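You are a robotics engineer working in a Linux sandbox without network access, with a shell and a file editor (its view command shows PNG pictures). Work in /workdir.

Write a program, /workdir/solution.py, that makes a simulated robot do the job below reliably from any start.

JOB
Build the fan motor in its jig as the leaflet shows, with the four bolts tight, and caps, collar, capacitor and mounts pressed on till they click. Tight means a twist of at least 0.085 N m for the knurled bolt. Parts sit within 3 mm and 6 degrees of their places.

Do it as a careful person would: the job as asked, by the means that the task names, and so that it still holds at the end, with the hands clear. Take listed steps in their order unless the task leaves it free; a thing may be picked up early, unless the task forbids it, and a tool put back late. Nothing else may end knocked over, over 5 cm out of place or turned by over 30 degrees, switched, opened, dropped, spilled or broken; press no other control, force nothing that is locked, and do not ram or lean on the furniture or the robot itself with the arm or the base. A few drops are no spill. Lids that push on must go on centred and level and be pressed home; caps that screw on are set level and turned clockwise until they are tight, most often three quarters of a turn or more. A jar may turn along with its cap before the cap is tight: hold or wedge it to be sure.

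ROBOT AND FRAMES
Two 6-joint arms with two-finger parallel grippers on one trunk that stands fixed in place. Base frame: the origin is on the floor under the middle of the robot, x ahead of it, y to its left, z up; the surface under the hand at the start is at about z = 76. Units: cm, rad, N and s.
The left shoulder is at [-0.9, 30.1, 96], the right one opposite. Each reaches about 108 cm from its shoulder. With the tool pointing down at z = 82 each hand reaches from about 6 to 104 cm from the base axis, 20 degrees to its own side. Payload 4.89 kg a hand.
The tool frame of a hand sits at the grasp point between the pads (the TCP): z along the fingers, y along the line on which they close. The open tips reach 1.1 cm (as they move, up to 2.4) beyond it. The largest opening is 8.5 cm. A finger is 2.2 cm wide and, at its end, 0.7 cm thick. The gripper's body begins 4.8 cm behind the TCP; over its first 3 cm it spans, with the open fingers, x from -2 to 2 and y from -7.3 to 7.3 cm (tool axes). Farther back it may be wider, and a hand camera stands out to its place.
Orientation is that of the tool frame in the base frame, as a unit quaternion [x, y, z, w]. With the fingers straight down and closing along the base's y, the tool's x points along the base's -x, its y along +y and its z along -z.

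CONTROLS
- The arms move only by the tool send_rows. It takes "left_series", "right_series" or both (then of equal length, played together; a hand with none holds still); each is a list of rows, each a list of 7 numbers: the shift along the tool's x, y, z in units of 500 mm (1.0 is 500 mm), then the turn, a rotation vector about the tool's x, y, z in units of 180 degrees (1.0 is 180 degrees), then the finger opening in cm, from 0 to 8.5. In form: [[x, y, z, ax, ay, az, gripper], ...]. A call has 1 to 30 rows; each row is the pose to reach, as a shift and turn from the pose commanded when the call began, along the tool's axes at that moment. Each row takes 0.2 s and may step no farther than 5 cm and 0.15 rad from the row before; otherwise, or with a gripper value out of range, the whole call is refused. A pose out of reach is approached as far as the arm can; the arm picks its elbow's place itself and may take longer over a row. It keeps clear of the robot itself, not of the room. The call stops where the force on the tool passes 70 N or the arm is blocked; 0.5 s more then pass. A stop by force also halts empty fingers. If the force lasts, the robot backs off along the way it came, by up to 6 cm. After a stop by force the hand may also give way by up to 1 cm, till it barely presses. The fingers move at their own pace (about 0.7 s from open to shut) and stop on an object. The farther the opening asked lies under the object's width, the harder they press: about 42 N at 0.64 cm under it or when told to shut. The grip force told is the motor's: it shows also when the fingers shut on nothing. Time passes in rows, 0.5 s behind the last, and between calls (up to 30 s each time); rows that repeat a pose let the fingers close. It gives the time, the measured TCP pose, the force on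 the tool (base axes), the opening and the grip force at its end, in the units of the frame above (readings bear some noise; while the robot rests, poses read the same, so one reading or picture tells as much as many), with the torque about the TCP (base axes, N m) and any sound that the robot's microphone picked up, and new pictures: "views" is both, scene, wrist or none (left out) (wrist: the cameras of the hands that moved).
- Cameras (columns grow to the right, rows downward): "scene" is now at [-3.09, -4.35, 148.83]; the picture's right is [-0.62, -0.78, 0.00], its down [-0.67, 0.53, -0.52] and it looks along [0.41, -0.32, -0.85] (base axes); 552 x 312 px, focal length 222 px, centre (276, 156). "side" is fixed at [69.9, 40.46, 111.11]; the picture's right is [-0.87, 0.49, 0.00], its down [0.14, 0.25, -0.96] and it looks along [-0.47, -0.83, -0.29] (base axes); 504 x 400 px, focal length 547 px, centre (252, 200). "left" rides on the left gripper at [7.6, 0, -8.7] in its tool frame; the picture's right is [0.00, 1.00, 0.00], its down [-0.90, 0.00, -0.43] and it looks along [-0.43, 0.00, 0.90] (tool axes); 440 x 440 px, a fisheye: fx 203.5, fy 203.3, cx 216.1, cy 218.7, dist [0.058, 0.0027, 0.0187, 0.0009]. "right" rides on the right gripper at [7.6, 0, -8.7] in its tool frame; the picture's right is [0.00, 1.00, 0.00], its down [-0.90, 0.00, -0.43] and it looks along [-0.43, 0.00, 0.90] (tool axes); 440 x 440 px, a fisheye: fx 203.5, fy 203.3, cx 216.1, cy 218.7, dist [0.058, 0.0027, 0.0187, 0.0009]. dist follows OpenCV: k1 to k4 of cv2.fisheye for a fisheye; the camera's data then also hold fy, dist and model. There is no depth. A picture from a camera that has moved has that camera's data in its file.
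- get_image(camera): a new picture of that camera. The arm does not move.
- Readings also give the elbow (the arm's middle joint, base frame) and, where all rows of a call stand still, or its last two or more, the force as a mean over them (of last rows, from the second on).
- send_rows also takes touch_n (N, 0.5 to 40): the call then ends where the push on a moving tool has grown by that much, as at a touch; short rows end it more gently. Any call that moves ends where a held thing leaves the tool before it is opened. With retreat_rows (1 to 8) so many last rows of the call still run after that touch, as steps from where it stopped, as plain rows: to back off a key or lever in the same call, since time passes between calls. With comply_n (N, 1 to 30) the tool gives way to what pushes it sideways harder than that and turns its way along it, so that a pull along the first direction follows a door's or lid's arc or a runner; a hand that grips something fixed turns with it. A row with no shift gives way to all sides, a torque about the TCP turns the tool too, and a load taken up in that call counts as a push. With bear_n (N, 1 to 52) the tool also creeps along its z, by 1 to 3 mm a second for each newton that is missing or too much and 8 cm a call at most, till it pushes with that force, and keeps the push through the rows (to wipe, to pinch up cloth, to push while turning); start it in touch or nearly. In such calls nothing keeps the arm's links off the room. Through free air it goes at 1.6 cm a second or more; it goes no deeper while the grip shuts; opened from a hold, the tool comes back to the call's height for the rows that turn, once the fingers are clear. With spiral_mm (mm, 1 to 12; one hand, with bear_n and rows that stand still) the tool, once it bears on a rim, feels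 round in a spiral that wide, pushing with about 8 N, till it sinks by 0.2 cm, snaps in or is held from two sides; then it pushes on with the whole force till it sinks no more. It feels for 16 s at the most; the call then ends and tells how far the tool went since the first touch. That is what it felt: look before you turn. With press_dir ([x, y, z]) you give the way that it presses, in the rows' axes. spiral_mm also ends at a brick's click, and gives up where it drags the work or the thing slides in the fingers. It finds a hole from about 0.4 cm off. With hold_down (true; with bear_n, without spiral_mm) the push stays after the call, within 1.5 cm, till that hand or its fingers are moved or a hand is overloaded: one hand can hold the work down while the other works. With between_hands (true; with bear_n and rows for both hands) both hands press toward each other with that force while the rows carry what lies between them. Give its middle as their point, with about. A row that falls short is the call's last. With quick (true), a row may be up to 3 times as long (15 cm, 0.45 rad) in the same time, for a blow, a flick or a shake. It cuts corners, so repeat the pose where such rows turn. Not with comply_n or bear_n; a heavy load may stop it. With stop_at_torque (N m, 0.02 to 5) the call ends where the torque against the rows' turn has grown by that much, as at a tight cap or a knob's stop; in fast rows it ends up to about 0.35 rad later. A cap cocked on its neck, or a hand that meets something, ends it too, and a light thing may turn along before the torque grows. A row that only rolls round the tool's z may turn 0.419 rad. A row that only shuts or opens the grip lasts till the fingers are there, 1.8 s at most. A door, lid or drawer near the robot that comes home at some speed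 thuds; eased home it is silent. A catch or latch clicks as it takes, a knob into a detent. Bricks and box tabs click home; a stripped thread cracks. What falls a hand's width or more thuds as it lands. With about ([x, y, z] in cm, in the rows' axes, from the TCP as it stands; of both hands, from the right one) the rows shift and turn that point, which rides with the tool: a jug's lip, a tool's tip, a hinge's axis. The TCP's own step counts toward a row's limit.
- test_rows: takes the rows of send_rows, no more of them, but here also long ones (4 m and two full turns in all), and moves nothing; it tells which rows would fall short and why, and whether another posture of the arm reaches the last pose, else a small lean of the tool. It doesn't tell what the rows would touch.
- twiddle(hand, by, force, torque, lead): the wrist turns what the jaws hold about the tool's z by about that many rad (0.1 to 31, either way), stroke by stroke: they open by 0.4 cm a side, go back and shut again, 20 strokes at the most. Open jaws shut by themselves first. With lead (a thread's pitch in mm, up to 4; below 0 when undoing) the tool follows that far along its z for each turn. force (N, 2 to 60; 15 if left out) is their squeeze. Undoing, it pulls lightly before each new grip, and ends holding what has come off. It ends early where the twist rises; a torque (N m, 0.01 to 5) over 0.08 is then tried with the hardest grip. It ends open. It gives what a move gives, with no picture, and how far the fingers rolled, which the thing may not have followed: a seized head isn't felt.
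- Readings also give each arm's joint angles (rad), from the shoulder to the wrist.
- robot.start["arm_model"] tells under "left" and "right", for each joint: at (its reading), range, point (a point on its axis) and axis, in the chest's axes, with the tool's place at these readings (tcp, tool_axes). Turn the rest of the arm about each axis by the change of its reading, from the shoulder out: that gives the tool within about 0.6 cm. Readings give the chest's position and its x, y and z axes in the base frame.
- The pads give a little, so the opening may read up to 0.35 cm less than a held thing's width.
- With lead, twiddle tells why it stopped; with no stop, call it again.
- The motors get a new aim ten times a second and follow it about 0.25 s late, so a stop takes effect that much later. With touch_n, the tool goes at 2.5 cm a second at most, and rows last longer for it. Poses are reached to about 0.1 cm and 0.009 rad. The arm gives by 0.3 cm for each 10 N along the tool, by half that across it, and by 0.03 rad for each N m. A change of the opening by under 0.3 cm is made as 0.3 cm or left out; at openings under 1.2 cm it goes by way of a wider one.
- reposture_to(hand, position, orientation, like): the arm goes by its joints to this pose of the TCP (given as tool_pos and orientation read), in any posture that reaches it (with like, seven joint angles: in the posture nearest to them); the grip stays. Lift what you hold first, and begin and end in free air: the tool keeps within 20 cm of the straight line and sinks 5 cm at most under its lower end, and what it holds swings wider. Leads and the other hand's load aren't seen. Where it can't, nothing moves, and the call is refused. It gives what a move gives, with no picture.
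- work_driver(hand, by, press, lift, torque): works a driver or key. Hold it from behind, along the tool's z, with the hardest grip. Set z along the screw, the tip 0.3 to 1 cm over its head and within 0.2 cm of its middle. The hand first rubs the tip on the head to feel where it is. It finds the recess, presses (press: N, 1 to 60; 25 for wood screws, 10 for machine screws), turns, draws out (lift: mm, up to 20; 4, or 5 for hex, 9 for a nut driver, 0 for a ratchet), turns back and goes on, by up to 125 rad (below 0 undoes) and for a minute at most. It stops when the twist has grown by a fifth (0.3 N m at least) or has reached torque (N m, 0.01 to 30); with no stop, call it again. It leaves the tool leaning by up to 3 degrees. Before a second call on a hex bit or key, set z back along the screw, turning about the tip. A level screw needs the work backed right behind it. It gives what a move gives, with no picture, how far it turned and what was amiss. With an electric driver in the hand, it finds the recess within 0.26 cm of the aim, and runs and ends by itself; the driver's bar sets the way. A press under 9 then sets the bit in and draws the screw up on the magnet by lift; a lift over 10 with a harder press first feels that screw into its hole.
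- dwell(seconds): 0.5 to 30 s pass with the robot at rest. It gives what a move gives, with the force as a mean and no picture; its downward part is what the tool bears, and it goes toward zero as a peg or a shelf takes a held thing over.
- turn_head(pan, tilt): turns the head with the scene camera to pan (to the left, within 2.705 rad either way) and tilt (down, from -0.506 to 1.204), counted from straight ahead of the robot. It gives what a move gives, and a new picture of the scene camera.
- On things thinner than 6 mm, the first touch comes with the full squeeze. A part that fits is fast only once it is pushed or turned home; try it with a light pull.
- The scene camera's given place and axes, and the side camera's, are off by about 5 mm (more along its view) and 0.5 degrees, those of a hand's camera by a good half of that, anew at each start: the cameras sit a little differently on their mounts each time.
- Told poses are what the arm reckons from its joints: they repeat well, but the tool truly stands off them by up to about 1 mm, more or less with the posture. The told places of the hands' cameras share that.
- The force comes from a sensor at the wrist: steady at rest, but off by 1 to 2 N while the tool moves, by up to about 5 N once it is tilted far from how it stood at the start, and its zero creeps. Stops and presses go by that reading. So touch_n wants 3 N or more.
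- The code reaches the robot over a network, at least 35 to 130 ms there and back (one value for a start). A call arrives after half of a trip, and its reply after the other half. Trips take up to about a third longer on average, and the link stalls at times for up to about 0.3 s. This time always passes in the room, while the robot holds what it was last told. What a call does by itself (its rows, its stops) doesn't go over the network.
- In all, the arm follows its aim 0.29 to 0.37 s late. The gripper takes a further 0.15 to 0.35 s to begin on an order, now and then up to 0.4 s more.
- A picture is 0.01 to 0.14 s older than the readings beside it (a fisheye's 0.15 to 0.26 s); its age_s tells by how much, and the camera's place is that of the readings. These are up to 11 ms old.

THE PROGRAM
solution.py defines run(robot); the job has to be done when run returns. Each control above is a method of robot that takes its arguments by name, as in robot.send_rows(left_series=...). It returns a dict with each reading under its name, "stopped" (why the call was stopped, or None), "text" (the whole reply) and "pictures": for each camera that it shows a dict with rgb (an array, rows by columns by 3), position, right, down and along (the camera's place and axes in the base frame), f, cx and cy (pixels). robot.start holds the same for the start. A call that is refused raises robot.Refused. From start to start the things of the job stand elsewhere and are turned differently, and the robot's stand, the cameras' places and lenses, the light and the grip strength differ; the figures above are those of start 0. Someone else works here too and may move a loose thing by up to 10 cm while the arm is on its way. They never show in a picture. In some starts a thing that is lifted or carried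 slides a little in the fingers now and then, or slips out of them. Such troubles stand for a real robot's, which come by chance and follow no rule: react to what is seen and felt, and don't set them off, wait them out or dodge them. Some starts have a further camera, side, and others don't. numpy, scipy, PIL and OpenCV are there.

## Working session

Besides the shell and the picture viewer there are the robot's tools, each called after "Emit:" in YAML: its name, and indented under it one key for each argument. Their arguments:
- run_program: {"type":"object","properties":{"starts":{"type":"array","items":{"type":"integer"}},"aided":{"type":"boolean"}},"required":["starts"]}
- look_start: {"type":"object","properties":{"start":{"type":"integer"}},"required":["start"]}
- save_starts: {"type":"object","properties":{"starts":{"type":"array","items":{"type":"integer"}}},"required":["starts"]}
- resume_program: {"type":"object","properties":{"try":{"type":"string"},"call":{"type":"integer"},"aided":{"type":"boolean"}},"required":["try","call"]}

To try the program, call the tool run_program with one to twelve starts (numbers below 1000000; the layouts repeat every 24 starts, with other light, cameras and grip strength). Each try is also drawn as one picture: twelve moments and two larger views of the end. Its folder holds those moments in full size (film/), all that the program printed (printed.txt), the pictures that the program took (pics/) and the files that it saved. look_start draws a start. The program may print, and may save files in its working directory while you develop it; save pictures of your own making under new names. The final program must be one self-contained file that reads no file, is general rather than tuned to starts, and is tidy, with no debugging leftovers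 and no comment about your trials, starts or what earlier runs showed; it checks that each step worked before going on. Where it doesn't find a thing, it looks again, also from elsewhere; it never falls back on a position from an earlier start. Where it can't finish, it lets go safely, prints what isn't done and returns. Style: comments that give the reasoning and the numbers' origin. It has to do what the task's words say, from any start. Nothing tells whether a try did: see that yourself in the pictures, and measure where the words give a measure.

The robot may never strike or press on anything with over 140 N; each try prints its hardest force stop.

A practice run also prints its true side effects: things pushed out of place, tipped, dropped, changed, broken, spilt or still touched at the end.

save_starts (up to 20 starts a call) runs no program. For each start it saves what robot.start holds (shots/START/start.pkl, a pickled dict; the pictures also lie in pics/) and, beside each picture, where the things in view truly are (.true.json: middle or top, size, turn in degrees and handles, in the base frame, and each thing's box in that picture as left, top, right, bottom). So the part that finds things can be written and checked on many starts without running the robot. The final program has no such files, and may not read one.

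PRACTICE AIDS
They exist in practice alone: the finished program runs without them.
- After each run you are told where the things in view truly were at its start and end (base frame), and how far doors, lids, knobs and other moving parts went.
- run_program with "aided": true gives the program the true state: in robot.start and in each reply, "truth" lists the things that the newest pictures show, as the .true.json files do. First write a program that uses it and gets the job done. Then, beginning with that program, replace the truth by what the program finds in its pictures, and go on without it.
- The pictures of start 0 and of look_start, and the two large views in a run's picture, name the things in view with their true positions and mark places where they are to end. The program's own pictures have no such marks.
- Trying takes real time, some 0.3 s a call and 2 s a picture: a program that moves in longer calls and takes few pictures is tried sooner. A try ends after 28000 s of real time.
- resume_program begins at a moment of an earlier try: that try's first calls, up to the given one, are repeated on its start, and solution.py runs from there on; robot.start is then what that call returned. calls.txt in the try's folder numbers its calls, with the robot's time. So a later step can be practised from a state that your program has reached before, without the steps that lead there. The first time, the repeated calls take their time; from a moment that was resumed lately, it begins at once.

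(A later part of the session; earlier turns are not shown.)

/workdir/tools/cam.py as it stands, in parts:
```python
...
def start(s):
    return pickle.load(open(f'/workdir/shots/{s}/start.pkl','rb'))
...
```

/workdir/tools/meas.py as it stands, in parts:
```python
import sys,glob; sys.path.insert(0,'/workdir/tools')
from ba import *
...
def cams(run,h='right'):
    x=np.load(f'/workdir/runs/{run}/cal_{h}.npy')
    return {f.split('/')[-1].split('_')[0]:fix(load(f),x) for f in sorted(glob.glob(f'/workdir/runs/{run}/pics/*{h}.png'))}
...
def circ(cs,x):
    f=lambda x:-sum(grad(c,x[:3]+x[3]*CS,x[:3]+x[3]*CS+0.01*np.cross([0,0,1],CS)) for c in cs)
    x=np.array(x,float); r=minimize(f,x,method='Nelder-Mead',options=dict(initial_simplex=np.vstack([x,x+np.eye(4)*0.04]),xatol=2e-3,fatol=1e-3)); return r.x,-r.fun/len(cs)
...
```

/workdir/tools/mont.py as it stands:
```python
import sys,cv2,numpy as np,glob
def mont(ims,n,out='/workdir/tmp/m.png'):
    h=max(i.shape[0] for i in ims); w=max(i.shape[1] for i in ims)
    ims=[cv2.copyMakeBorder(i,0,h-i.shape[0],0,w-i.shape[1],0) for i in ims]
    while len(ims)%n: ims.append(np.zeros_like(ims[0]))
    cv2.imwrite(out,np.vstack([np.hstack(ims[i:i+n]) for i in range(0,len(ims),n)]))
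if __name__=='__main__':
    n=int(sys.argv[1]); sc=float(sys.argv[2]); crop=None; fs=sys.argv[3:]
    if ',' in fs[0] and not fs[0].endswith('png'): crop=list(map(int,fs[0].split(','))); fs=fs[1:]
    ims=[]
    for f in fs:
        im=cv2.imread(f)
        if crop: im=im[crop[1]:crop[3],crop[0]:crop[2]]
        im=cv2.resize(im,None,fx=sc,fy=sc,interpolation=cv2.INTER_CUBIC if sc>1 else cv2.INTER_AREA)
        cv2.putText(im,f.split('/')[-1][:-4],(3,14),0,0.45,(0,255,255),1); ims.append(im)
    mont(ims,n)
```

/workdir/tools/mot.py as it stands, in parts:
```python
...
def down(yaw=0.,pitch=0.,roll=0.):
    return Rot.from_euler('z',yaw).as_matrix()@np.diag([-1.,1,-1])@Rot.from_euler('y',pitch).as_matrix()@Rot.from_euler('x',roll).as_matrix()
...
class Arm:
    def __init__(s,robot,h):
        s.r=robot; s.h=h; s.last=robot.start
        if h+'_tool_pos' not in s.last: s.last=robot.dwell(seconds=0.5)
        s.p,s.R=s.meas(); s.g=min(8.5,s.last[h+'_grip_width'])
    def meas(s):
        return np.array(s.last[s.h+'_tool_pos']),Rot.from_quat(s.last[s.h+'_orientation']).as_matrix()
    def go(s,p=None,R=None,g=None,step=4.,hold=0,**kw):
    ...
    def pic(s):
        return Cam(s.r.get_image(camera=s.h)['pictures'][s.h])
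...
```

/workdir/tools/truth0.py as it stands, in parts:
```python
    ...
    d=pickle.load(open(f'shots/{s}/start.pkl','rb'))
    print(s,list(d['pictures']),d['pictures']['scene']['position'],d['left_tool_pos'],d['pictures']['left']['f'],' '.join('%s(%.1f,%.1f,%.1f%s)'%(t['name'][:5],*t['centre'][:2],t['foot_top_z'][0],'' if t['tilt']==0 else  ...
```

```bash
cd /workdir; head -52 runs/008_start0/printed.txt
```

```text
(array([0., 0., 0.]), array([-0.004,  0.002,  0.   ]))
(array([ 0.01, -0.01,  0.03]), array([-0.001,  0.004, -0.004]))
(array([ 0.  , -0.01,  0.03]), array([-0.   ,  0.003, -0.001]))
0.05 (array([-0.05, -0.01,  0.03]), array([-0.   ,  0.003, -0.001]))
0.1 (array([0.01, 0.02, 0.06]), array([-0.001,  0.001, -0.001]))
0.3 (array([0.  , 0.06, 0.05]), array([-0.001,  0.001, -0.001]))
1 (array([ 0.03,  0.01, -0.03]), array([-0.001,  0.004,  0.002]))
3 (array([ 0.06, -0.01, -0.03]), array([-0.001,  0.004, -0.001]))
-3 (array([ 0.01,  0.03, -0.02]), array([0.   , 0.   , 0.002]))
-1 (array([ 0.02,  0.  , -0.03]), array([-0.   ,  0.003, -0.001]))
-0.3 (array([ 0.04, -0.02, -0.04]), array([-0.   ,  0.003,  0.002]))
-0.1 (array([ 0.07,  0.02, -0.06]), array([-0.001,  0.001, -0.001]))
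-0.05 (array([-0.03,  0.01, -0.05]), array([-0.   ,  0.003, -0.001]))
0 (array([-0.04,  0.01, -0.05]), array([-0.   ,  0.003, -0.001]))
0 (array([-0.04,  0.01, -0.05]), array([-0.   ,  0.003, -0.001]))
0.004 (array([-0.04,  0.01, -0.05]), array([ 0.   , -0.001, -0.001]))
-0.004 (array([-0.04,  0.01, -0.05]), array([-0.   ,  0.003, -0.001]))
0.02 (array([-0.01,  0.  , -0.06]), array([ 0.   , -0.   , -0.001]))
-0.02 (array([-0.04,  0.01, -0.04]), array([-0.004,  0.001, -0.001]))
0.2 (array([0.01, 0.06, 0.  ]), array([-0.001, -0.003, -0.001]))
-0.2 (array([0.01, 0.03, 0.01]), array([-0.   , -0.   , -0.001]))
stopped stopped in row 21 (right hand): the force on the tool changed by as much as was asked; the commanded pose now lies on the row's line, as far along as the tool got
   time: 31.8 | tool_pos: [33.04, -54.95, 78.29] | force: [0.0, -0.1, 0.3] | ft_torque: [-0.01, 0.02, 0.03] | grip_width: 8.51 | gripper_force: 0.2 | head pan, tilt: [-0.668, 1.021] | stopped in row 21 (right hand): the force on the tool changed by as much as was asked; the commanded pose now lies on the row's line, as far along as the tool got
   time: 32.9 | tool_pos: [33.04, -54.95, 78.29] | force: [0.0, 0.1, 0.3] | mean force: [-0.07, 0.05, 0.28] | ft_torque: [0.0, 0.02, 0.02] | grip_width: 8.51 | gripper_force: 0.4 | head pan, tilt: [-0.668, 1.021]
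stopped stopped in row 16 (right hand): the force on the tool changed by as much as was asked; the commanded pose now lies on the row's line, as far along as the tool got
   time: 39.6 | tool_pos: [32.97, -55.04, 79.05] | force: [-0.1, -0.1, 0.3] | ft_torque: [0.0, -0.02, 0.02] | grip_width: 6.23 | gripper_force: 0.0 | head pan, tilt: [-0.668, 1.021] | stopped in row 16 (right hand): the force on the tool changed by as much as was asked; the commanded pose now lies on the row's line, as far along as the tool got
   time: 40.7 | tool_pos: [32.97, -55.03, 79.05] | force: [-0.3, -0.1, -0.2] | mean force: [-0.17, 0.0, 0.06] | ft_torque: [0.01, -0.03, 0.02] | grip_width: 6.23 | gripper_force: 0.0 | head pan, tilt: [-0.668, 1.021]
stopped stopped in row 12 (right hand): the force on the tool changed by as much as was asked; the commanded pose now lies on the row's line, as far along as the tool got
   time: 46.8 | tool_pos: [32.99, -54.98, 79.55] | force: [0.0, 0.1, -0.2] | ft_torque: [-0.02, -0.01, 0.03] | grip_width: 3.31 | gripper_force: 0.0 | head pan, tilt: [-0.668, 1.021] | stopped in row 12 (right hand): the force on the tool changed by as much as was asked; the commanded pose now lies on the row's line, as far along as the tool got
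   time: 47.8 | tool_pos: [33.0, -54.98, 79.55] | force: [-0.2, -0.1, 0.2] | mean force: [-0.13, 0.01, -0.05] | ft_torque: [0.02, -0.04, 0.01] | grip_width: 3.31 | gripper_force: 0.1 | head pan, tilt: [-0.668, 1.021]
stopped stopped in row 12 (right hand): the force on the tool changed by as much as was asked; the commanded pose now lies on the row's line, as far along as the tool got
   time: 53.8 | tool_pos: [33.03, -54.99, 79.65] | force: [-0.5, 0.0, 0.0] | ft_torque: [-0.02, -0.07, 0.01] | grip_width: 1.52 | gripper_force: 0.1 | head pan, tilt: [-0.668, 1.021] | stopped in row 12 (right hand): the force on the tool changed by as much as was asked; the commanded pose now lies on the row's line, as far along as the tool got
   time: 54.9 | tool_pos: [33.03, -54.99, 79.65] | force: [-0.3, 0.0, -0.1] | mean force: [-0.43, 0.05, -0.11] | ft_torque: [0.0, -0.05, 0.01] | grip_width: 1.52 | gripper_force: 0.2 | head pan, tilt: [-0.668, 1.021]
stopped stopped in row 3 (right hand): the force on the tool changed by as much as was asked; the commanded pose now lies on the row's line, as far along as the tool got
   time: 57.4 | tool_pos: [33.0, -54.96, 79.63] | force: [-0.2, 0.9, 1.5] | ft_torque: [-0.02, -0.05, 0.01] | grip_width: 1.52 | gripper_force: 0.1 | head pan, tilt: [-0.668, 1.021] | stopped in row 3 (right hand): the force on the tool changed by as much as was asked; the commanded pose now lies on the row's line, as far along as the tool got
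   time: 58.4 | tool_pos: [33.02, -54.98, 79.63] | force: [-0.3, 0.2, 0.4] | mean force: [-0.27, 0.29, 0.36] | ft_torque: [-0.04, -0.04, 0.01] | grip_width: 1.52 | gripper_force: 0.2 | head pan, tilt: [-0.668, 1.021]
   time: 60.8 | tool_pos: [32.96, -55.08, 79.63] | force: [-1.1, 0.9, 3.6] | mean force: [-0.85, 0.42, 3.06] | ft_torque: [0.04, -0.04, 0.02] | grip_width: 1.52 | gripper_force: 0.0 | head pan, tilt: [-0.668, 1.021]
   time: 62.3 | tool_pos: [32.97, -55.08, 79.63] | force: [-1.6, 1.3, 10.5] | mean force: [-1.58, 1.23, 10.32] | ft_torque: [0.09, -0.03, 0.01] | grip_width: 1.52 | gripper_force: 0.0 | head pan, tilt: [-0.668, 1.021]
   time: 63.8 | tool_pos: [32.98, -55.08, 79.62] | force: [-2.7, 2.4, 19.7] | mean force: [-2.49, 2.62, 19.66] | ft_torque: [0.15, 0.02, 0.01] | grip_width: 1.56 | gripper_force: 1.3 | head pan, tilt: [-0.668, 1.021]
   time: 67.6 | tool_pos: [32.96, -55.04, 79.64] | force: [-2.3, 1.7, 10.0] | mean force: [-1.92, 1.46, 9.0] | ft_torque: [0.05, -0.05, 0.0] | grip_width: 1.52 | gripper_force: 0.5 | head pan, tilt: [-0.668, 1.021]
   time: 68.6 | tool_pos: [32.96, -55.04, 79.64] | force: [-2.2, 1.4, 10.0] | mean force: [-2.23, 1.65, 9.95] | ft_torque: [0.07, -0.04, 0.03] | grip_width: 1.52 | gripper_force: 0.3 | head pan, tilt: [-0.668, 1.021]
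(array([-0.01,  0.04, -0.33]), array([-0.001, -0.001, -0.003]))
   time: 73.0 | tool_pos: [28.03, -44.95, 89.65] | force: [-0.3, 0.0, -0.4] | ft_torque: [0.01, -0.05, 0.01] | grip_width: 4.05 | gripper_force: 0.1 | head pan, tilt: [-0.668, 1.021]
(array([ 0.03,  0.05, -0.35]), array([-0.006, -0.004, -0.002]))
   time: 74.1 | tool_pos: [27.27, -44.91, 85.8] | force: [-0.1, 0.4, -0.1] | ft_torque: [-0.06, -0.02, 0.01] | grip_width: 4.05 | gripper_force: 0.1 | right hand out of reach, approached as far as the arm can: row 2 (row 2: the arm would meet the robot's body; short by 2.8 cm and 0.0 rad) | head pan, tilt: [-0.668, 1.021]
(array([1.27, 0.09, 5.8 ]), array([-0.004, -0.004, -0.004]))
(array([ 0.01, -0.06, -0.02]), array([-0.   ,  0.004, -0.002]))
[27.4, -50.5, 79.8] 0 right hand would fall short: row 3 (row 3: the arm would meet the robot's body; short by 4.5 cm and 0.0 rad; no clear posture reaches the last pose from here; it does with the tool turned by [-0.262, 0.0, 0.0] rad about the base a
[27.4, -50.5, 79.8] -0.8 right hand would fall short: row 3 (row 3: the arm would meet the robot's body; short by 4.5 cm and 0.0 rad; no clear posture reaches the last pose from here; it does with the tool turned by [0.0, 0.262, 0.0] rad about the base ax
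[27.4, -50.5, 79.8] -1.57 right hand would fall short: row 3 (row 3: the arm would meet the robot's body; short by 4.5 cm and 0.0 rad; no clear posture reaches the last pose from here; it does with the tool turned by [0.0, 0.262, 0.0] rad about the base ax
[27.4, -50.5, 79.8] -2.4 right hand would fall short: row 3 (row 3: the arm would meet the robot's body; short by 4.5 cm and 0.0 rad; no clear posture reaches the last pose from here; it does with the tool turned by [0.192, 0.175, 0.0] rad about the base 
[27.4, -50.5, 79.8] -3.1 right hand would fall short: row 3 (row 3: the arm would meet the robot's body; short by 4.5 cm and 0.0 rad; no clear posture reaches the last pose from here; it does with the tool turned by [0.262, 0.017, 0.0] rad about the base 
```

```bash
cd /workdir; cat > tools/exp.py <<'E'
from mot import *
def ext(w): return 1.1+np.sqrt(5.75**2-(w/2-.55)**2)-4.4
def show(r,h='right',tag=''):
    extra=[l[:150] for l in r['text'].split('\n') if not l.startswith(('left_','right_','chest','time','head',h+' joints','stopped in'))]
    print('  ',tag,r[h+'_tool_pos'],'F',r[h+'_force'],'w',r[h+'_grip_width'],r[h+'_gripper_force'],'STOP' if r['stopped'] else '',*extra)
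class X:
    def __init__(s,robot,J=None):
        s.r=robot; s.A=Arm(robot,'right'); s.B=Arm(robot,'left'); s.yaw=np.pi/4
        s.Rj=Rot.from_euler('z',s.yaw).as_matrix(); s.J=np.array([82.4,-14.5,0])+s.Rj@[1.5,25.5,0]
    def W(s,x,y,z): return s.J+s.Rj@[x,y,z]
    def truth(s,name,cam='scene'):
        return [t for t in s.r.get_image(camera=cam)['truth'] if name in t['name']]
    def rep(s,name):
        for t in s.truth(name,'right'):
            q=s.Rj.T@(t['centre']-s.J)
            if np.hypot(*q[:2])<7: print('   TRUE',t['name'],q.round(2),t['foot_top_z'],t['tilt'],t['yaw'],t['size'])
        s.B.pic()
    def pick(s,t,w,tip,yaw,sq=0.7,H=98):
        A=s.A; c=t['centre']; print('pick',t['name'],c)
        A.go([*A.p[:2],H]); A.go([c[0],c[1],H],down(yaw),g=min(8.5,w+1.2)); A.go([c[0],c[1],tip+ext(w)],hold=2); A.pic()
        show(A.go(g=max(0,w-sq),hold=2),tag='grip'); A.pic(); show(A.go([c[0],c[1],H],hold=3),tag='lift')
        s.below=tip+ext(w)-t['foot_top_z'][0]; s.w=w
    def put(s,xy,z0,z1,yaw,H=98,n=5):
        A=s.A; A.go(s.W(*xy,H),down(yaw)); A.go(s.W(*xy,z0+s.below),hold=2); A.pic(); s.B.pic()
        r=A.go(s.W(*xy,z1+s.below),step=0.25,touch_n=n); show(r,tag='put foot %.2f'%(r['right_tool_pos'][2]-s.below)); return r
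    def press(s,n,**k):
        r=s.A.go(hold=8,bear_n=n,**k); s.A.p,s.A.R=s.A.meas(); s.A.p[2]-=0.032*r['right_force'][2]; show(r,tag='press %g foot %.2f'%(n,r['right_tool_pos'][2]-s.below))
    def rel(s,name):
        A=s.A; A.go(A.meas()[0]); A.go(g=min(8.5,s.w+0.8),hold=1); A.go(A.p+[0,0,3],hold=2); s.rep(name)
E
cat > solution.py <<'E'
import sys; sys.path.insert(0,'/workdir/tools')
from exp import *
def run(robot):
    x=X(robot); A=x.A; T=robot.start['truth']; y0=x.yaw
    g=lambda n,i=0:[t for t in T if n in t['name']][i]
    def obs(on):
        R=down(-0.6,-1.35)
        x.B.go([35,45,110],R)
        if on: x.B.go(x.W(0,0,89)+[-13*.825,13*.565,5],R)
    obs(1)
    x.pick(g('sleeve',0),1.5,77.95,y0+1.57); x.put((0,0),80.3,78.5,y0); x.rel('sleeve')
    obs(0); x.pick(g('felt',0),2.5,78.1,y0+1.57,sq=.3); x.put((0,0),81,79.5,y0); x.rel('felt')
    x.pick(g('black'),3.3,77.35,y0); A.go(x.W(0,0,98)); obs(1); x.put((0,0),81.2,79.5,y0)
    for n in (10,20,30,45): x.press(n)
    x.rel('black'); obs(0)
    t=g('stator'); ya=np.radians((t['yaw']-0)%90)
    x.pick(t,6.2,78.9,ya); A.go(x.W(0,0,98)); obs(1); x.put((0,0),82,80,y0); x.rel('stator'); obs(0)
    x.pick(g('rotor'),0.8,86.5,y0,H=99); A.go(x.W(0,0,99)); obs(1); x.put((0,0),85,77,y0,H=99); x.rel('rotor'); obs(0)
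    x.pick(g('nylon'),1.5,77.4,y0); x.put((0,0),91.5,85,y0); x.rel('nylon')
    x.pick(g('fibre'),1.9,77.8,y0,sq=.3); x.put((0,0),91.5,85,y0); x.rel('fibre')
    t=g('front'); print(t); ya=np.radians((t['yaw']+45)%180-45)
    x.pick(t,6.2,78.6,ya); A.go(x.W(0,0,98)); obs(1); x.put((0,0),90,82,y0-np.pi/2); x.rel('front')
    x.pick(g('sleeve',1),1.5,77.95,y0+1.57); x.put((0,0),91.5,84,y0); x.rel('sleeve')
    A.go(x.W(-10,0,100),hold=2)
    print([(t['name'],t['centre'],t['size']) for t in x.truth('','right') if t['name'] not in [u['name'] for u in T]])
E
```

```text
(no output)
```

Emit:
run_program:
  starts: [19]
  aided: true

```text
start 19: the program ran to its end; ended at 240 s after 179 calls; force stops 1, the hardest at 70 N; side effects: none; picture: runs/009_start19/film.png
truly, at the start (base frame, cm): sleeve bearing middle [59.0, -10.3, 77.9], turned 103.0 degrees; felt ring middle [50.6, 7.4, 78.3], turned -45.0 degrees; stator middle [59.8, 23.5, 78.9], turned -61.0 degrees; rotor middle [51.6, 30.7, 83.5], turned -104.0 degrees; nylon spacer middle [44.0, 7.4, 77.7], turned -44.0 degrees; fibre washer middle [53.0, 0.0, 78.1], turned -45.0 degrees; front bracket middle [76.2, -0.4, 78.7], turned -42.0 degrees; sleeve bearing middle [54.8, 4.2, 77.9], turned 20.0 degrees; felt ring middle [46.3, 11.7, 78.3], turned -45.0 degrees; black bearing cap middle [53.5, 14.9, 77.7], turned -169.0 degrees; knurled bolt middle [77.6, -19.2, 80.3], turned -45.0 degrees; knurled bolt middle [80.8, -16.1, 80.3], turned -45.0 degrees; knurled bolt middle [84.0, -12.9, 80.3], turned -45.0 degrees; knurled bolt middle [87.2, -9.7, 80.3], turned -45.0 degrees; brass bearing cap middle [68.7, -8.1, 77.7], turned -9.0 degrees; shaft collar middle [60.2, -1.1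, 77.6], turned -59.0 degrees
truly, at the end (base frame, cm): sleeve bearing middle [65.6, 4.7, 80.1], turned 14.0 degrees; felt ring middle [65.6, 4.7, 80.1], turned -136.0 degrees; stator middle [65.6, 4.7, 82.4], turned -45.0 degrees; rotor middle [55.8, 24.5, 78.8], turned -153.0 degrees; nylon spacer middle [65.7, 4.7, 81.5], turned -46.0 degrees; fibre washer middle [64.6, 4.2, 81.4], turned -57.0 degrees; front bracket middle [65.6, 4.6, 84.4], turned -45.0 degrees; sleeve bearing middle [54.8, 4.3, 77.9], turned 20.0 degrees; felt ring middle [46.4, 11.8, 78.3], turned -45.0 degrees; black bearing cap middle [65.6, 4.7, 80.5], turned -168.0 degrees; knurled bolt middle [77.7, -19.2, 80.3], turned -45.0 degrees; knurled bolt middle [80.9, -16.0, 80.3], turned -45.0 degrees; knurled bolt middle [84.1, -12.8, 80.3], turned -45.0 degrees; knurled bolt middle [87.3, -9.6, 80.3], turned -45.0 degrees; brass bearing cap middle [68.8, -8.1, 77.7], turned -9.0 degrees; shaft collar middle [60.4, -1.0, 77.6], turned -59.0 degrees
oot 79.68 [65.38, 4.6, 83.23] F [0.3, 0.1, -3.5] w 6.21 27.5 STOP
   TRUE stator [1.30e-01 3.00e-02 8.24e+01] [80.7, 84.1] 0 -45.0 [6.2, 6.2, 3.4]
pick rotor [51.6, 30.7, 83.5]
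   grip [52.69, 29.05, 89.85] F [2.4, -2.1, 18.0] w 3.04 19.9 
stopped stopped in row 3 (right hand): the held thing left the tool; the commanded pose is now the measured one
   lift [52.47, 29.03, 97.37] F [-0.5, 0.0, 0.2] w 3.04 19.7 STOP
   put foot 77.03 [65.46, 4.61, 88.78] F [-0.2, 0.3, 0.7] w 3.04 19.9 
pick nylon spacer [44.0, 7.4, 77.7]
   grip [43.98, 7.4, 79.87] F [-0.1, 0.1, 0.2] w 1.48 20.9 
   lift [43.96, 7.39, 98.03] F [-0.2, 0.0, -0.4] w 1.48 21.2 
   put foot 85.02 [65.45, 4.6, 87.67] F [0.2, 0.5, 0.2] w 1.48 21.0 
   TRUE nylon spacer [ 2.00e-01 -4.00e-02  8.15e+01] [80.5, 82.5] 37 -48.0 [1.5, 1.5, 1.0]
pick fibre washer [53.0, 0.0, 78.1]
   grip [53.07, 0.01, 80.31] F [-0.1, 0.1, 0.8] w 1.88 20.4 
   lift [53.01, -0.01, 98.01] F [-0.1, -0.1, -0.5] w 1.88 20.0 
   put foot 85.05 [65.46, 4.6, 87.29] F [0.4, 0.3, 0.4] w 1.88 20.1 
   TRUE fibre washer [-0.93  0.38 81.5 ] [80.7, 82.2] 35 -60.0 [1.9, 1.9, 0.2]
{'name': 'front bracket', 'centre': [76.2, -0.4, 78.7], 'size': [6.8, 6.2, 3.1], 'yaw': -42.0, 'tilt': 0, 'foot_top_z': [77.2, 80.3]}
pick front bracket [76.2, -0.4, 78.7]
   grip [76.21, -0.4, 80.5] F [-0.3, -0.2, 0.5] w 6.21 21.3 
   lift [76.18, -0.39, 98.05] F [-0.3, 0.3, -0.8] w 6.21 20.7 
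stopped stopped in row 30 (right hand): the force on the tool changed by as much as was asked; the commanded pose now lies on the row's line, as far along as the tool got
   put foot 82.95 [65.48, 4.63, 86.2] F [0.0, 0.2, 1.7] w 6.21 21.1 STOP
   TRUE front bracket [ 6.00e-02 -4.00e-02  8.44e+01] [82.9, 86.0] 0 -45.0 [6.8, 6.2, 3.1]
pick sleeve bearing [54.8, 4.2, 77.9]
stopped stopped in row 1 (right hand): the held thing left the tool; the commanded pose is now the measured one
   grip [59.57, 4.2, 82.04] F [-2.9, -0.6, 6.0] w 0.72 0.2 STOP
   lift [56.83, 4.05, 91.55] F [0.4, 0.2, -0.8] w 0.67 0.1  right hand out of reach, approached as far as the arm can: row 4 (row 4: joint 6 at its end (1 is at the shoulder); short by 3.4 cm and 0.017 rad)
   put foot 77.62 [56.96, 4.0, 80.82] F [-1.1, 0.5, 0.4] w 0.67 0.0 
stopped stopped in row 3 (right hand): the force on the tool passed its limit at 70 N (the readings are from after the stop); the commanded pose is now the measured one
   TRUE sleeve bearing [ 2.00e-01 -4.00e-02  8.01e+01] [79.4, 80.9] 0 14.0 [1.5, 1.5, 1.4]
[]
```

```bash
cd /workdir; grep -v '^stopped' runs/009_start19/printed.txt | head -32; python3 tools/mont.py 7 0.62 $(ls runs/009_start19/pics/*{right,left}.png | sort | sed -n '3,37p')
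```

```text
pick sleeve bearing [59.0, -10.3, 77.9]
   grip [59.02, -10.28, 80.41] F [0.1, 0.2, 0.3] w 1.48 20.6 
   lift [58.97, -10.29, 98.0] F [0.0, -0.2, -0.6] w 1.48 20.7 
   put foot 79.66 [65.48, 4.6, 82.86] F [-0.3, -0.3, 0.9] w 1.48 20.9 STOP
   TRUE sleeve bearing [ 6.00e-02 -4.00e-02  8.04e+01] [79.6, 81.1] 0 14.0 [1.5, 1.5, 1.4]
pick felt ring [50.6, 7.4, 78.3]
   grip [50.56, 7.47, 80.48] F [-0.3, 0.2, 0.5] w 2.32 2.9 
   lift [50.54, 7.39, 97.93] F [0.1, 0.1, -0.6] w 2.32 2.5 
   put foot 79.69 [65.46, 4.61, 82.2] F [-0.7, 0.3, 1.5] w 2.32 2.8 STOP
   TRUE felt ring [ 6.00e-02 -4.00e-02  8.01e+01] [79.8, 80.4] 0 -136.0 [2.5, 2.5, 0.6]
pick black bearing cap [53.5, 14.9, 77.7]
   grip [53.5, 14.89, 79.65] F [-0.2, 0.0, 0.7] w 3.25 20.4 
   lift [53.42, 14.79, 97.97] F [0.0, -0.4, -1.0] w 3.25 21.0 
   put foot 80.09 [65.44, 4.54, 82.58] F [0.0, -0.1, 1.0] w 3.25 20.7 STOP
   press 10 foot 80.07 [65.44, 4.55, 82.56] F [-2.8, -1.7, 10.8] w 3.25 21.1 
   press 20 foot 79.52 [65.43, 4.62, 82.01] F [-3.1, -0.8, 19.9] w 3.25 20.8 
   press 30 foot 79.45 [65.44, 4.65, 81.94] F [-5.8, -1.7, 29.4] w 3.28 22.4 
   press 45 foot 79.42 [65.46, 4.65, 81.91] F [-9.9, -5.1, 45.9] w 3.28 22.7 
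   TRUE black bearing cap [-2.00e-02  3.00e-02  8.05e+01] [79.9, 81.0] 0 -167.0 [3.3, 3.3, 1.0]
pick stator [59.8, 23.5, 78.9]
   grip [59.73, 23.45, 79.71] F [0.2, 0.3, 0.6] w 6.21 27.2 
   lift [59.77, 23.66, 96.97] F [-0.3, 0.6, -4.9] w 6.21 27.8 
   put foot 79.68 [65.38, 4.6, 83.23] F [0.3, 0.1, -3.5] w 6.21 27.5 STOP
   TRUE stator [1.30e-01 3.00e-02 8.24e+01] [80.7, 84.1] 0 -45.0 [6.2, 6.2, 3.4]
pick rotor [51.6, 30.7, 83.5]
   grip [52.69, 29.05, 89.85] F [2.4, -2.1, 18.0] w 3.04 19.9 
   lift [52.47, 29.03, 97.37] F [-0.5, 0.0, 0.2] w 3.04 19.7 STOP
   put foot 77.03 [65.46, 4.61, 88.78] F [-0.2, 0.3, 0.7] w 3.04 19.9 
pick nylon spacer [44.0, 7.4, 77.7]
   grip [43.98, 7.4, 79.87] F [-0.1, 0.1, 0.2] w 1.48 20.9 
   lift [43.96, 7.39, 98.03] F [-0.2, 0.0, -0.4] w 1.48 21.2 
   put foot 85.02 [65.45, 4.6, 87.67] F [0.2, 0.5, 0.2] w 1.48 21.0 
```

View /workdir/tmp/m.png

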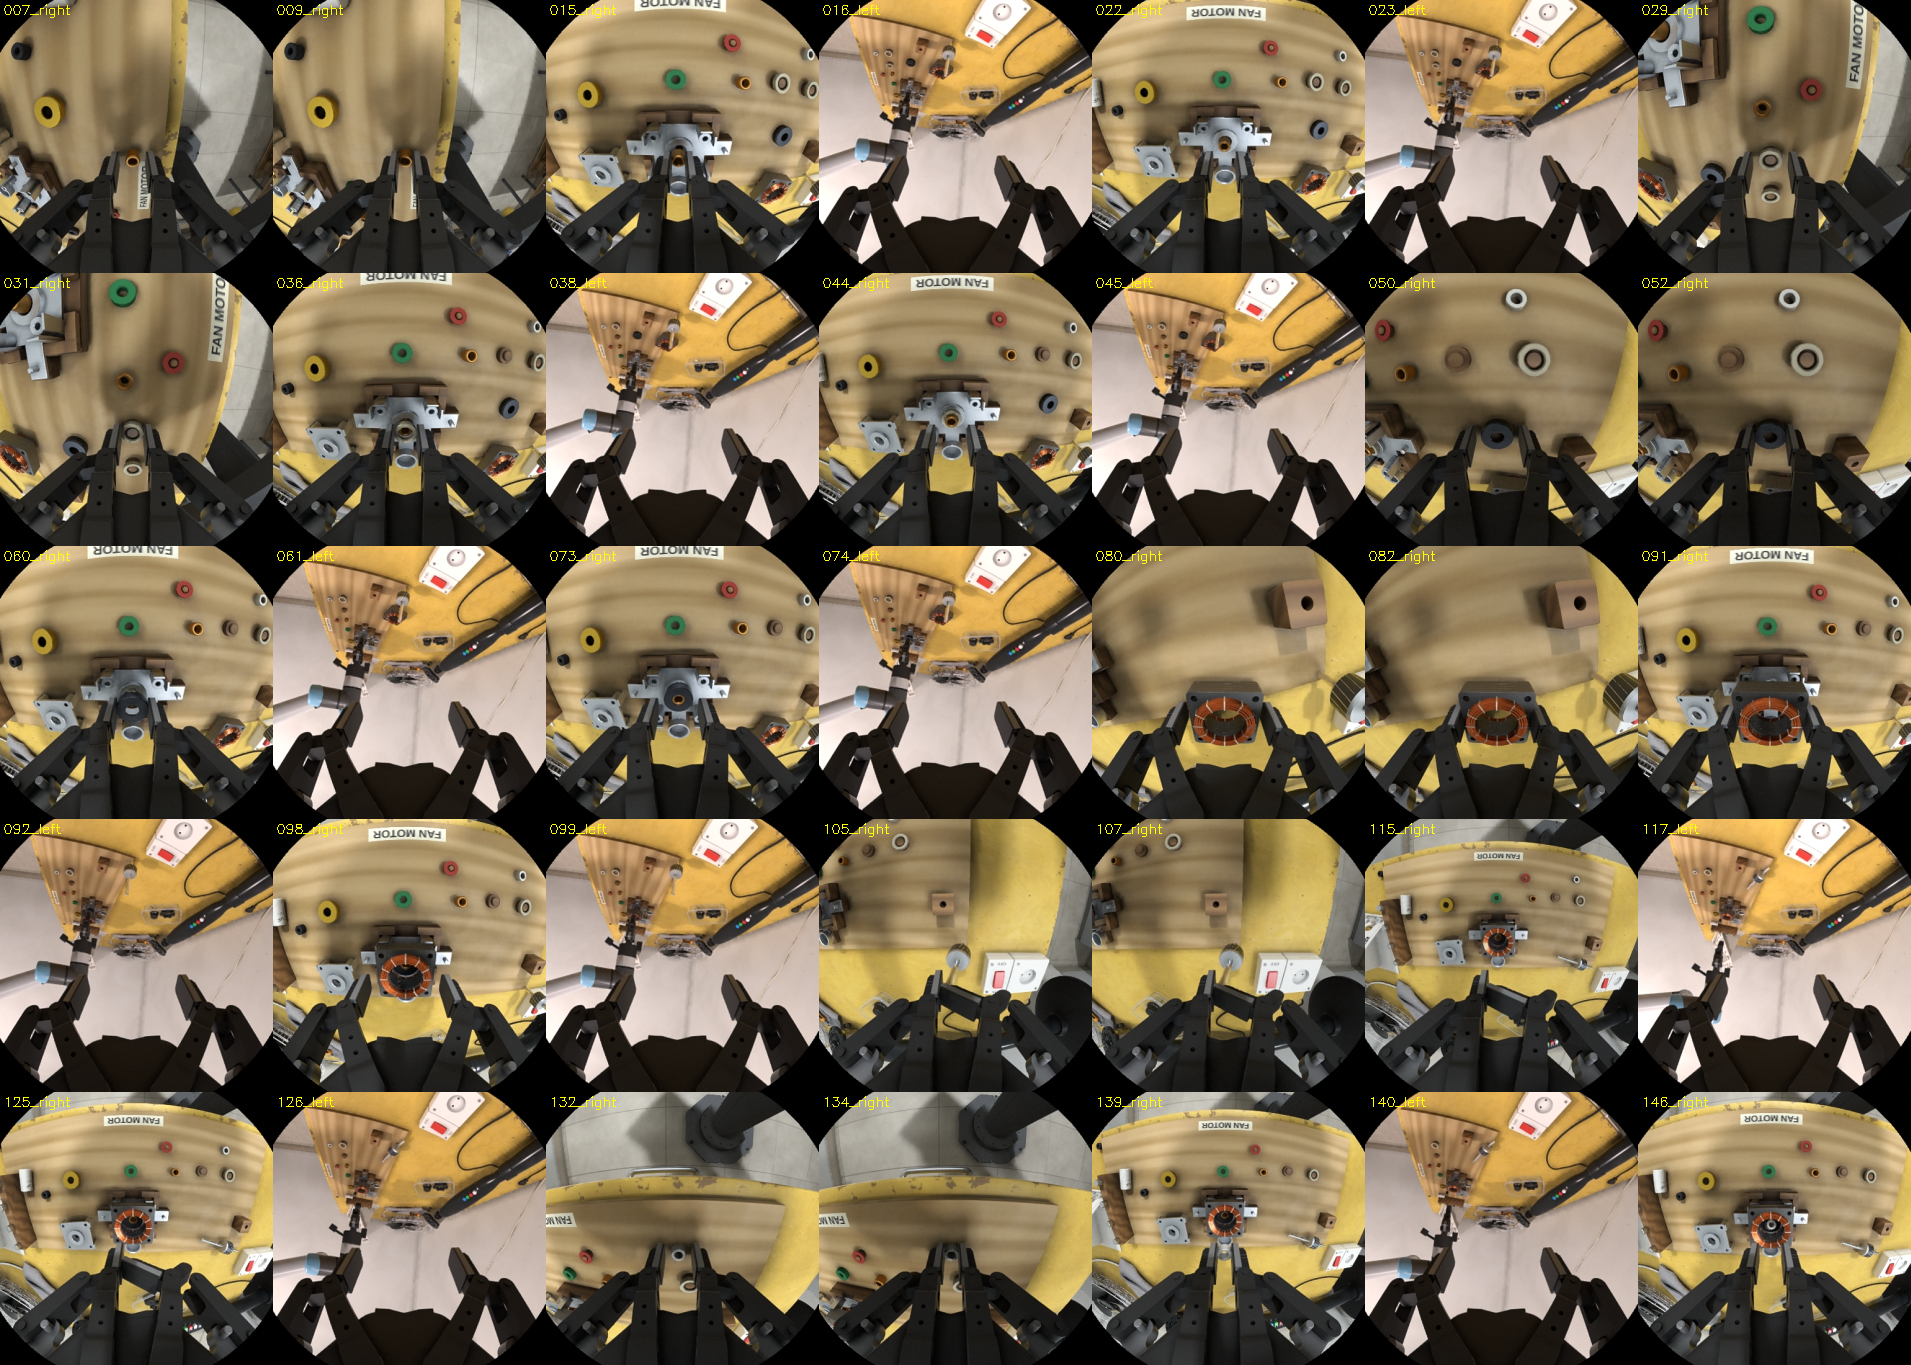

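```bash
cd /workdir; sed -n '48,60p' runs/009_start19/calls.txt | tr '\n' ';'; cat > solution.py <<'E'
import sys; sys.path.insert(0,'/workdir/tools')
from exp import *
def run(robot):
    x=X(robot); A=x.A; x.below=2.49; x.w=3.3; A.g=2.6
    show(A.last)
    for g in (2.3,2,1,0): show(A.go(g=g,hold=4),tag=str(g))
    for n in (10,20,30,45): x.press(n); print([k for k in A.last if not k.startswith(('left','right','chest'))]); print([(t['name'],t['centre'],t['foot_top_z'],t['tilt']) for t in x.truth('','right') if abs(t['centre'][0]-65.5)<1])
    for dz in (0.3,0.6,0.9,1.2): show(A.go([*A.p[:2],82.45+dz],hold=2))
    x.rep('')
E
```

```text
48 63.1 s send_rows;49 65.0 s send_rows;50 65.0 s get_image;51 65.1 s get_image;52 67.2 s send_rows;53 69.7 s send_rows;54 72.2 s send_rows;55 74.7 s send_rows;56 77.2 s send_rows;57 78.0 s send_rows;58 80.4 s send_rows;59 81.7 s send_rows;60 81.7 s get_image;
```

Emit:
resume_program:
  try: "009_start19"
  call: 52
  aided: true

```text
start 19: the program ran to its end; ended at 90 s after 18 calls; force stops 0; side effects: om retainer is still touched; picture: runs/010_start19/film.png
truly, at the start (base frame, cm): sleeve bearing middle [59.0, -10.3, 77.9], turned 103.0 degrees; felt ring middle [50.6, 7.4, 78.3], turned -45.0 degrees; stator middle [59.8, 23.5, 78.9], turned -61.0 degrees; rotor middle [51.6, 30.7, 83.5], turned -104.0 degrees; nylon spacer middle [44.0, 7.4, 77.7], turned -44.0 degrees; fibre washer middle [53.0, 0.0, 78.1], turned -45.0 degrees; front bracket middle [76.2, -0.4, 78.7], turned -42.0 degrees; sleeve bearing middle [54.8, 4.2, 77.9], turned 20.0 degrees; felt ring middle [46.3, 11.7, 78.3], turned -45.0 degrees; black bearing cap middle [53.5, 14.9, 77.7], turned -169.0 degrees;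 knurled bolt middle [77.6, -19.2, 80.3], turned -45.0 degrees; knurled bolt middle [80.8, -16.1, 80.3], turned -45.0 degrees; knurled bolt middle [84.0, -12.9, 80.3], turned -45.0 degrees; knurled bolt middle [87.2, -9.7, 80.3], turned -45.0 degrees; brass bearing cap middle [68.7, -8.1, 77.7], turned -9.0 degrees; shaft collar middle [60.2, -1.1, 77.6], turned -59.0 degrees
truly, at the end (base frame, cm): sleeve bearing middle [65.4, 4.6, 80.1], turned 14.0 degrees; felt ring middle [65.4, 4.6, 80.1], turned -136.0 degrees; stator middle [59.8, 23.5, 78.9], turned -61.0 degrees; rotor middle [51.6, 30.7, 83.5], turned -104.0 degrees; nylon spacer middle [44.1, 7.4, 77.7], turned -44.0 degrees; fibre washer middle [53.0, 0.0, 78.1], turned -45.0 degrees; front bracket middle [76.2, -0.4, 78.7], turned -42.0 degrees; sleeve bearing middle [54.8, 4.2, 77.9], turned 20.0 degrees; felt ring middle [46.3, 11.7, 78.3], turned -45.0 degrees; black bearing cap middle [65.4, 4.6, 81.3], turned -168.0 degrees; knurled bolt middle [77.6, -19.2, 80.3], turned -45.0 degrees; knurled bolt middle [80.8, -16.0, 80.3], turned -45.0 degrees; knurled bolt middle [84.0, -12.9, 80.3], turned -45.0 degrees; knurled bolt middle [87.2, -9.7, 80.3], turned -45.0 degrees; brass bearing cap middle [68.7, -8.1, 77.7], turned -9.0 degrees; shaft collar middle [60.3, -1.1, 77.6], turned -59.0 degrees
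    [65.43, 4.54, 82.6] F [0.0, -0.1, 1.0] w 3.25 21.1 STOP
   2.3 [65.42, 4.54, 82.6] F [0.0, 0.1, 0.7] w 3.25 33.7 
   2 [65.42, 4.54, 82.6] F [-0.2, -0.1, 0.8] w 3.25 33.7 
   1 [65.42, 4.54, 82.6] F [-0.2, 0.0, 0.6] w 3.25 33.7 
   0 [65.42, 4.54, 82.6] F [-0.2, 0.0, 0.4] w 3.25 33.5 
   press 10 foot 80.07 [65.42, 4.56, 82.56] F [-2.1, -1.6, 8.8] w 3.25 33.8 
['stopped', 'text', 'time', 'truth', 'pictures']
[('sleeve bearing', [65.5, 4.6, 80.3], [79.6, 81.0], 0), ('felt ring', [65.5, 4.6, 80.1], [79.8, 80.4], 0), ('black bearing cap', [65.5, 4.6, 80.6], [80.1, 81.2], 1)]
   press 20 foot 79.71 [65.45, 4.62, 82.2] F [-4.3, -2.3, 18.8] w 3.25 33.7 
['stopped', 'text', 'time', 'truth', 'pictures']
[('sleeve bearing', [65.5, 4.6, 80.1], [79.4, 80.8], 0), ('felt ring', [65.5, 4.6, 80.1], [79.8, 80.4], 0), ('black bearing cap', [65.5, 4.6, 80.4], [79.9, 81.0], 0)]
   press 30 foot 79.55 [65.44, 4.64, 82.04] F [-5.7, -2.1, 29.6] w 3.25 34.1 
['stopped', 'text', 'time', 'truth', 'pictures']
[('sleeve bearing', [65.5, 4.6, 80.1], [79.4, 80.8], 0), ('felt ring', [65.5, 4.6, 80.1], [79.8, 80.4], 0), ('black bearing cap', [65.5, 4.6, 80.4], [79.9, 81.0], 0)]
   press 45 foot 79.46 [65.47, 4.66, 81.95] F [-7.1, -5.0, 43.3] w 3.28 34.8 
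['stopped', 'text', 'time', 'truth', 'pictures']
[('sleeve bearing', [65.5, 4.6, 80.1], [79.4, 80.8], 0), ('felt ring', [65.5, 4.6, 80.1], [79.8, 80.4], 0), ('black bearing cap', [65.5, 4.6, 80.5], [79.9, 81.0], 0)]
    [65.42, 4.63, 82.06] F [-0.6, 0.5, 3.9] w 3.25 32.6 
    [65.4, 4.59, 82.16] F [-0.1, 0.2, -0.6] w 3.25 33.2 
    [65.43, 4.62, 82.47] F [0.4, -0.2, 0.0] w 3.25 33.7 
    [65.42, 4.62, 82.77] F [0.3, -0.5, -0.7] w 3.25 33.6 
   TRUE sleeve bearing [-2.00e-02  3.00e-02  8.01e+01] [79.4, 80.8] 0 14.0 [1.5, 1.5, 1.4]
   TRUE felt ring [-2.00e-02  3.00e-02  8.01e+01] [79.8, 80.4] 0 -136.0 [2.5, 2.5, 0.6]
   TRUE black bearing cap [-2.00e-02  3.00e-02  8.13e+01] [80.7, 81.8] 1 -168.0 [3.3, 3.3, 1.0]
```

```bash
cd /workdir; sed -n '1,22p' runs/009_start19/calls.txt | tr '\n' ';'; cat > solution.py <<'E'
import sys; sys.path.insert(0,'/workdir/tools')
from exp import *
def run(robot):
    x=X(robot); A=x.A; x.below=2.49; x.w=3.3; A.g=2.6
    def tr(): print([(t['name'][:6],t['centre'],t['foot_top_z'],t['tilt']) for t in x.truth('','right') if abs(t['centre'][0]-65.5)<1])
    A.go(g=4.2,hold=1); A.go(A.p+[0,0,2.5]); A.go(g=1.3,hold=1); tr()
    x.below=2.45+1
    show(A.go(A.p-[0,0,3],touch_n=3,step=.2))
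    for n in (5,10,15,20,30,40,50): x.press(n); tr()
    A.go(A.p+[0,0,3]); tr(); A.go(g=4.2,hold=1); A.go([*A.p[:2],82.5]); A.go(g=0,hold=2)
    for dz in (0.1,0.2,0.4,0.6): show(A.go([*A.p[:2],82.5+dz],hold=2))
    tr()
E
python3 - <<'E'
import sys; sys.path.insert(0,'tools')
from meas import *
C=cams('007_start0')
cs=[C[k] for k in '003 008 018 020 027 030 039 042 049 051'.split()]
for z,r in ((79.2,.5),(79.0,.5),(79.4,.5),(78.8,.5),(79.2,.75),(79.8,.8),(79.8,.9)): print(circ(cs,[44.5,-38,z,r]))
E
```

```text
1 2.3 s send_rows;2 3.2 s send_rows;3 4.5 s send_rows;4 8.6 s send_rows;5 10.7 s send_rows;6 10.8 s get_image;7 13.2 s send_rows;8 13.2 s get_image;9 15.5 s send_rows;10 18.6 s send_rows;11 20.5 s send_rows;12 20.6 s get_image;13 20.7 s get_image;14 22.4 s send_rows;15 23.3 s send_rows;16 24.8 s send_rows;17 26.1 s send_rows;18 26.2 s get_image;19 26.2 s get_image;20 27.1 s send_rows;21 28.6 s send_rows;22 31.8 s send_rows;(array([ 44.491, -37.99 ,  79.266,   0.421]), np.float64(1.0781808853149415))
(array([ 44.49 , -37.99 ,  79.261,   0.42 ]), np.float64(1.0782236099243163))
(array([ 44.489, -37.989,  79.262,   0.42 ]), np.float64(1.0782136917114258))
(array([ 44.491, -37.989,  79.262,   0.419]), np.float64(1.0782010078430175))
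(array([ 44.39 , -38.067,  79.653,   0.745]), np.float64(0.7952758312225342))
(array([ 44.463, -38.016,  79.783,   0.797]), np.float64(0.8202079772949219))
(array([ 44.464, -38.016,  79.784,   0.798]), np.float64(0.8202138900756836))
```

Emit:
resume_program:
  try: "009_start19"
  call: 52
  aided: true

```text
start 19: the program ran to its end; ended at 104 s after 29 calls; force stops 0; side effects: om rear is still touched; om retainer is still touched; picture: runs/011_start19/film.png
truly, at the start (base frame, cm): sleeve bearing middle [59.0, -10.3, 77.9], turned 103.0 degrees; felt ring middle [50.6, 7.4, 78.3], turned -45.0 degrees; stator middle [59.8, 23.5, 78.9], turned -61.0 degrees; rotor middle [51.6, 30.7, 83.5], turned -104.0 degrees; nylon spacer middle [44.0, 7.4, 77.7], turned -44.0 degrees; fibre washer middle [53.0, 0.0, 78.1], turned -45.0 degrees; front bracket middle [76.2, -0.4, 78.7], turned -42.0 degrees; sleeve bearing middle [54.8, 4.2, 77.9], turned 20.0 degrees; felt ring middle [46.3, 11.7, 78.3], turned -45.0 degrees; black bearing cap middle [53.5, 14.9, 77.7], turned -169.0 degrees; knurled bolt middle [77.6, -19.2, 80.3], turned -45.0 degrees; knurled bolt middle [80.8, -16.1, 80.3], turned -45.0 degrees; knurled bolt middle [84.0, -12.9, 80.3], turned -45.0 degrees; knurled bolt middle [87.2, -9.7, 80.3], turned -45.0 degrees; brass bearing cap middle [68.7, -8.1, 77.7], turned -9.0 degrees; shaft collar middle [60.2, -1.1, 77.6], turned -59.0 degrees
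truly, at the end (base frame, cm): sleeve bearing middle [65.4, 4.6, 80.6], turned 14.0 degrees; stator middle [59.8, 23.5, 78.9], turned -61.0 degrees; rotor middle [51.6, 30.7, 83.5], turned -104.0 degrees; nylon spacer middle [44.1, 7.5, 77.7], turned -44.0 degrees; fibre washer middle [53.1, 0.0, 78.1], turned -45.0 degrees; front bracket middle [76.3, -0.4, 78.7], turned -42.0 degrees; sleeve bearing middle [54.8, 4.2, 77.9], turned 20.0 degrees; felt ring middle [46.3, 11.7, 78.3], turned -45.0 degrees; black bearing cap middle [65.4, 4.6, 80.9], turned -169.0 degrees; knurled bolt middle [77.6, -19.2, 80.3], turned -45.0 degrees; knurled bolt middle [80.8, -16.0, 80.3], turned -45.0 degrees; knurled bolt middle [84.0, -12.9, 80.3], turned -45.0 degrees; knurled bolt middle [87.2, -9.7, 80.3], turned -45.0 degrees; brass bearing cap middle [68.7, -8.1, 77.7], turned -9.0 degrees; shaft collar middle [60.3, -1.1, 77.6], turned -59.0 degrees; round capacitor middle [75.2, -16.4, 78.4], turned 127.0 degrees
[('sleeve', [65.5, 4.6, 80.3], [79.6, 81.1], 0), ('black ', [65.5, 4.6, 80.7], [80.1, 81.2], 1)]
stopped stopped in row 10 (right hand): the force on the tool changed by as much as was asked; the commanded pose now lies on the row's line, as far along as the tool got
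    [65.34, 4.56, 83.62] F [-0.1, 0.3, 1.0] w 1.25 0.1 STOP
   press 5 foot 80.16 [65.34, 4.56, 83.61] F [-0.9, -0.2, 4.2] w 1.25 0.0 
[('sleeve', [65.5, 4.6, 80.3], [79.6, 81.0], 0), ('black ', [65.5, 4.6, 80.7], [80.1, 81.2], 0)]
   press 10 foot 80.16 [65.34, 4.56, 83.61] F [-2.1, -0.9, 9.9] w 1.25 0.2 
[('sleeve', [65.5, 4.6, 80.3], [79.6, 81.0], 0), ('black ', [65.5, 4.6, 80.7], [80.1, 81.2], 0)]
   press 15 foot 79.93 [65.34, 4.6, 83.38] F [-3.2, -2.5, 14.7] w 1.28 0.4 
[('sleeve', [65.4, 4.6, 80.1], [79.4, 80.8], 1), ('black ', [65.4, 4.6, 80.4], [79.9, 81.0], 0)]
   press 20 foot 79.93 [65.35, 4.6, 83.38] F [-4.4, -3.4, 20.8] w 1.28 0.4 
[('sleeve', [65.5, 4.6, 80.1], [79.4, 80.8], 1), ('black ', [65.5, 4.6, 80.4], [79.9, 81.0], 0)]
   press 30 foot 79.91 [65.36, 4.61, 83.36] F [-6.7, -4.6, 29.2] w 1.33 1.4 
[('sleeve', [65.5, 4.6, 80.1], [79.4, 80.8], 1), ('black ', [65.5, 4.6, 80.4], [79.9, 81.0], 0)]
   press 40 foot 79.79 [65.33, 4.59, 83.24] F [-9.3, -6.4, 38.9] w 1.36 2.4  heard: snap
[('sleeve', [65.4, 4.6, 80.0], [79.3, 80.7], 1), ('black ', [65.4, 4.6, 80.3], [79.8, 80.9], 0)]
   press 50 foot 79.70 [65.33, 4.77, 83.15] F [-12.3, -1.8, 47.7] w 1.25 6.2 
[('black ', [65.5, 4.6, 80.3], [79.8, 80.9], 0)]
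[('sleeve', [65.4, 4.6, 80.0], [79.3, 80.7], 1), ('black ', [65.4, 4.6, 80.3], [79.8, 80.9], 0)]
    [65.37, 4.58, 81.67] F [0.0, -0.1, 0.3] w 3.28 34.6 
    [65.37, 4.58, 81.78] F [-0.1, 0.0, 0.6] w 3.28 34.9 
    [65.37, 4.58, 81.96] F [-0.3, 0.1, -1.2] w 3.28 34.8 
    [65.38, 4.58, 82.2] F [-0.2, 0.2, -1.8] w 3.28 34.5 
[('sleeve', [65.4, 4.6, 80.6], [79.9, 81.3], 1), ('black ', [65.4, 4.6, 80.9], [80.4, 81.4], 0)]
```

```bash
cd /workdir; cat > solution.py <<'E'
import sys; sys.path.insert(0,'/workdir/tools')
from exp import *
def run(robot):
    x=X(robot); A=x.A; x.below=3.2; x.w=1.5; A.g=.8
    def tr(): print([(t['name'][:6],t['centre'],t['foot_top_z'],t['tilt']) for t in x.truth('','right') if abs(t['centre'][0]-65.5)<1])
    A.go(g=2.4,hold=1); A.go(A.p+[0,0,2.5]); A.go(g=0,hold=1); tr()
    x.below=2.43+1.4
    show(A.go(A.p-[0,0,3],touch_n=3,step=.2))
    for n in (4,7,10,13,16,20,30,40): x.press(n,comply_n=1); tr()
    A.go(A.p+[0,0,3]); tr()
    T=x.truth('','right'); y0=x.yaw
    g=lambda n,i=0:[t for t in T if n in t['name']][i]
    x.pick(g('felt',0),2.5,78.1,y0+1.57,sq=.3); x.put((0,0),81,79.5,y0); x.rel('felt')
    x.pick(g('black'),3.3,77.45,y0,sq=2); x.put((0,0),81.2,79.5,y0)
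    for n in (5,10,15,20,25,30,40): x.press(n); tr()
E
```

```text
(no output)
```

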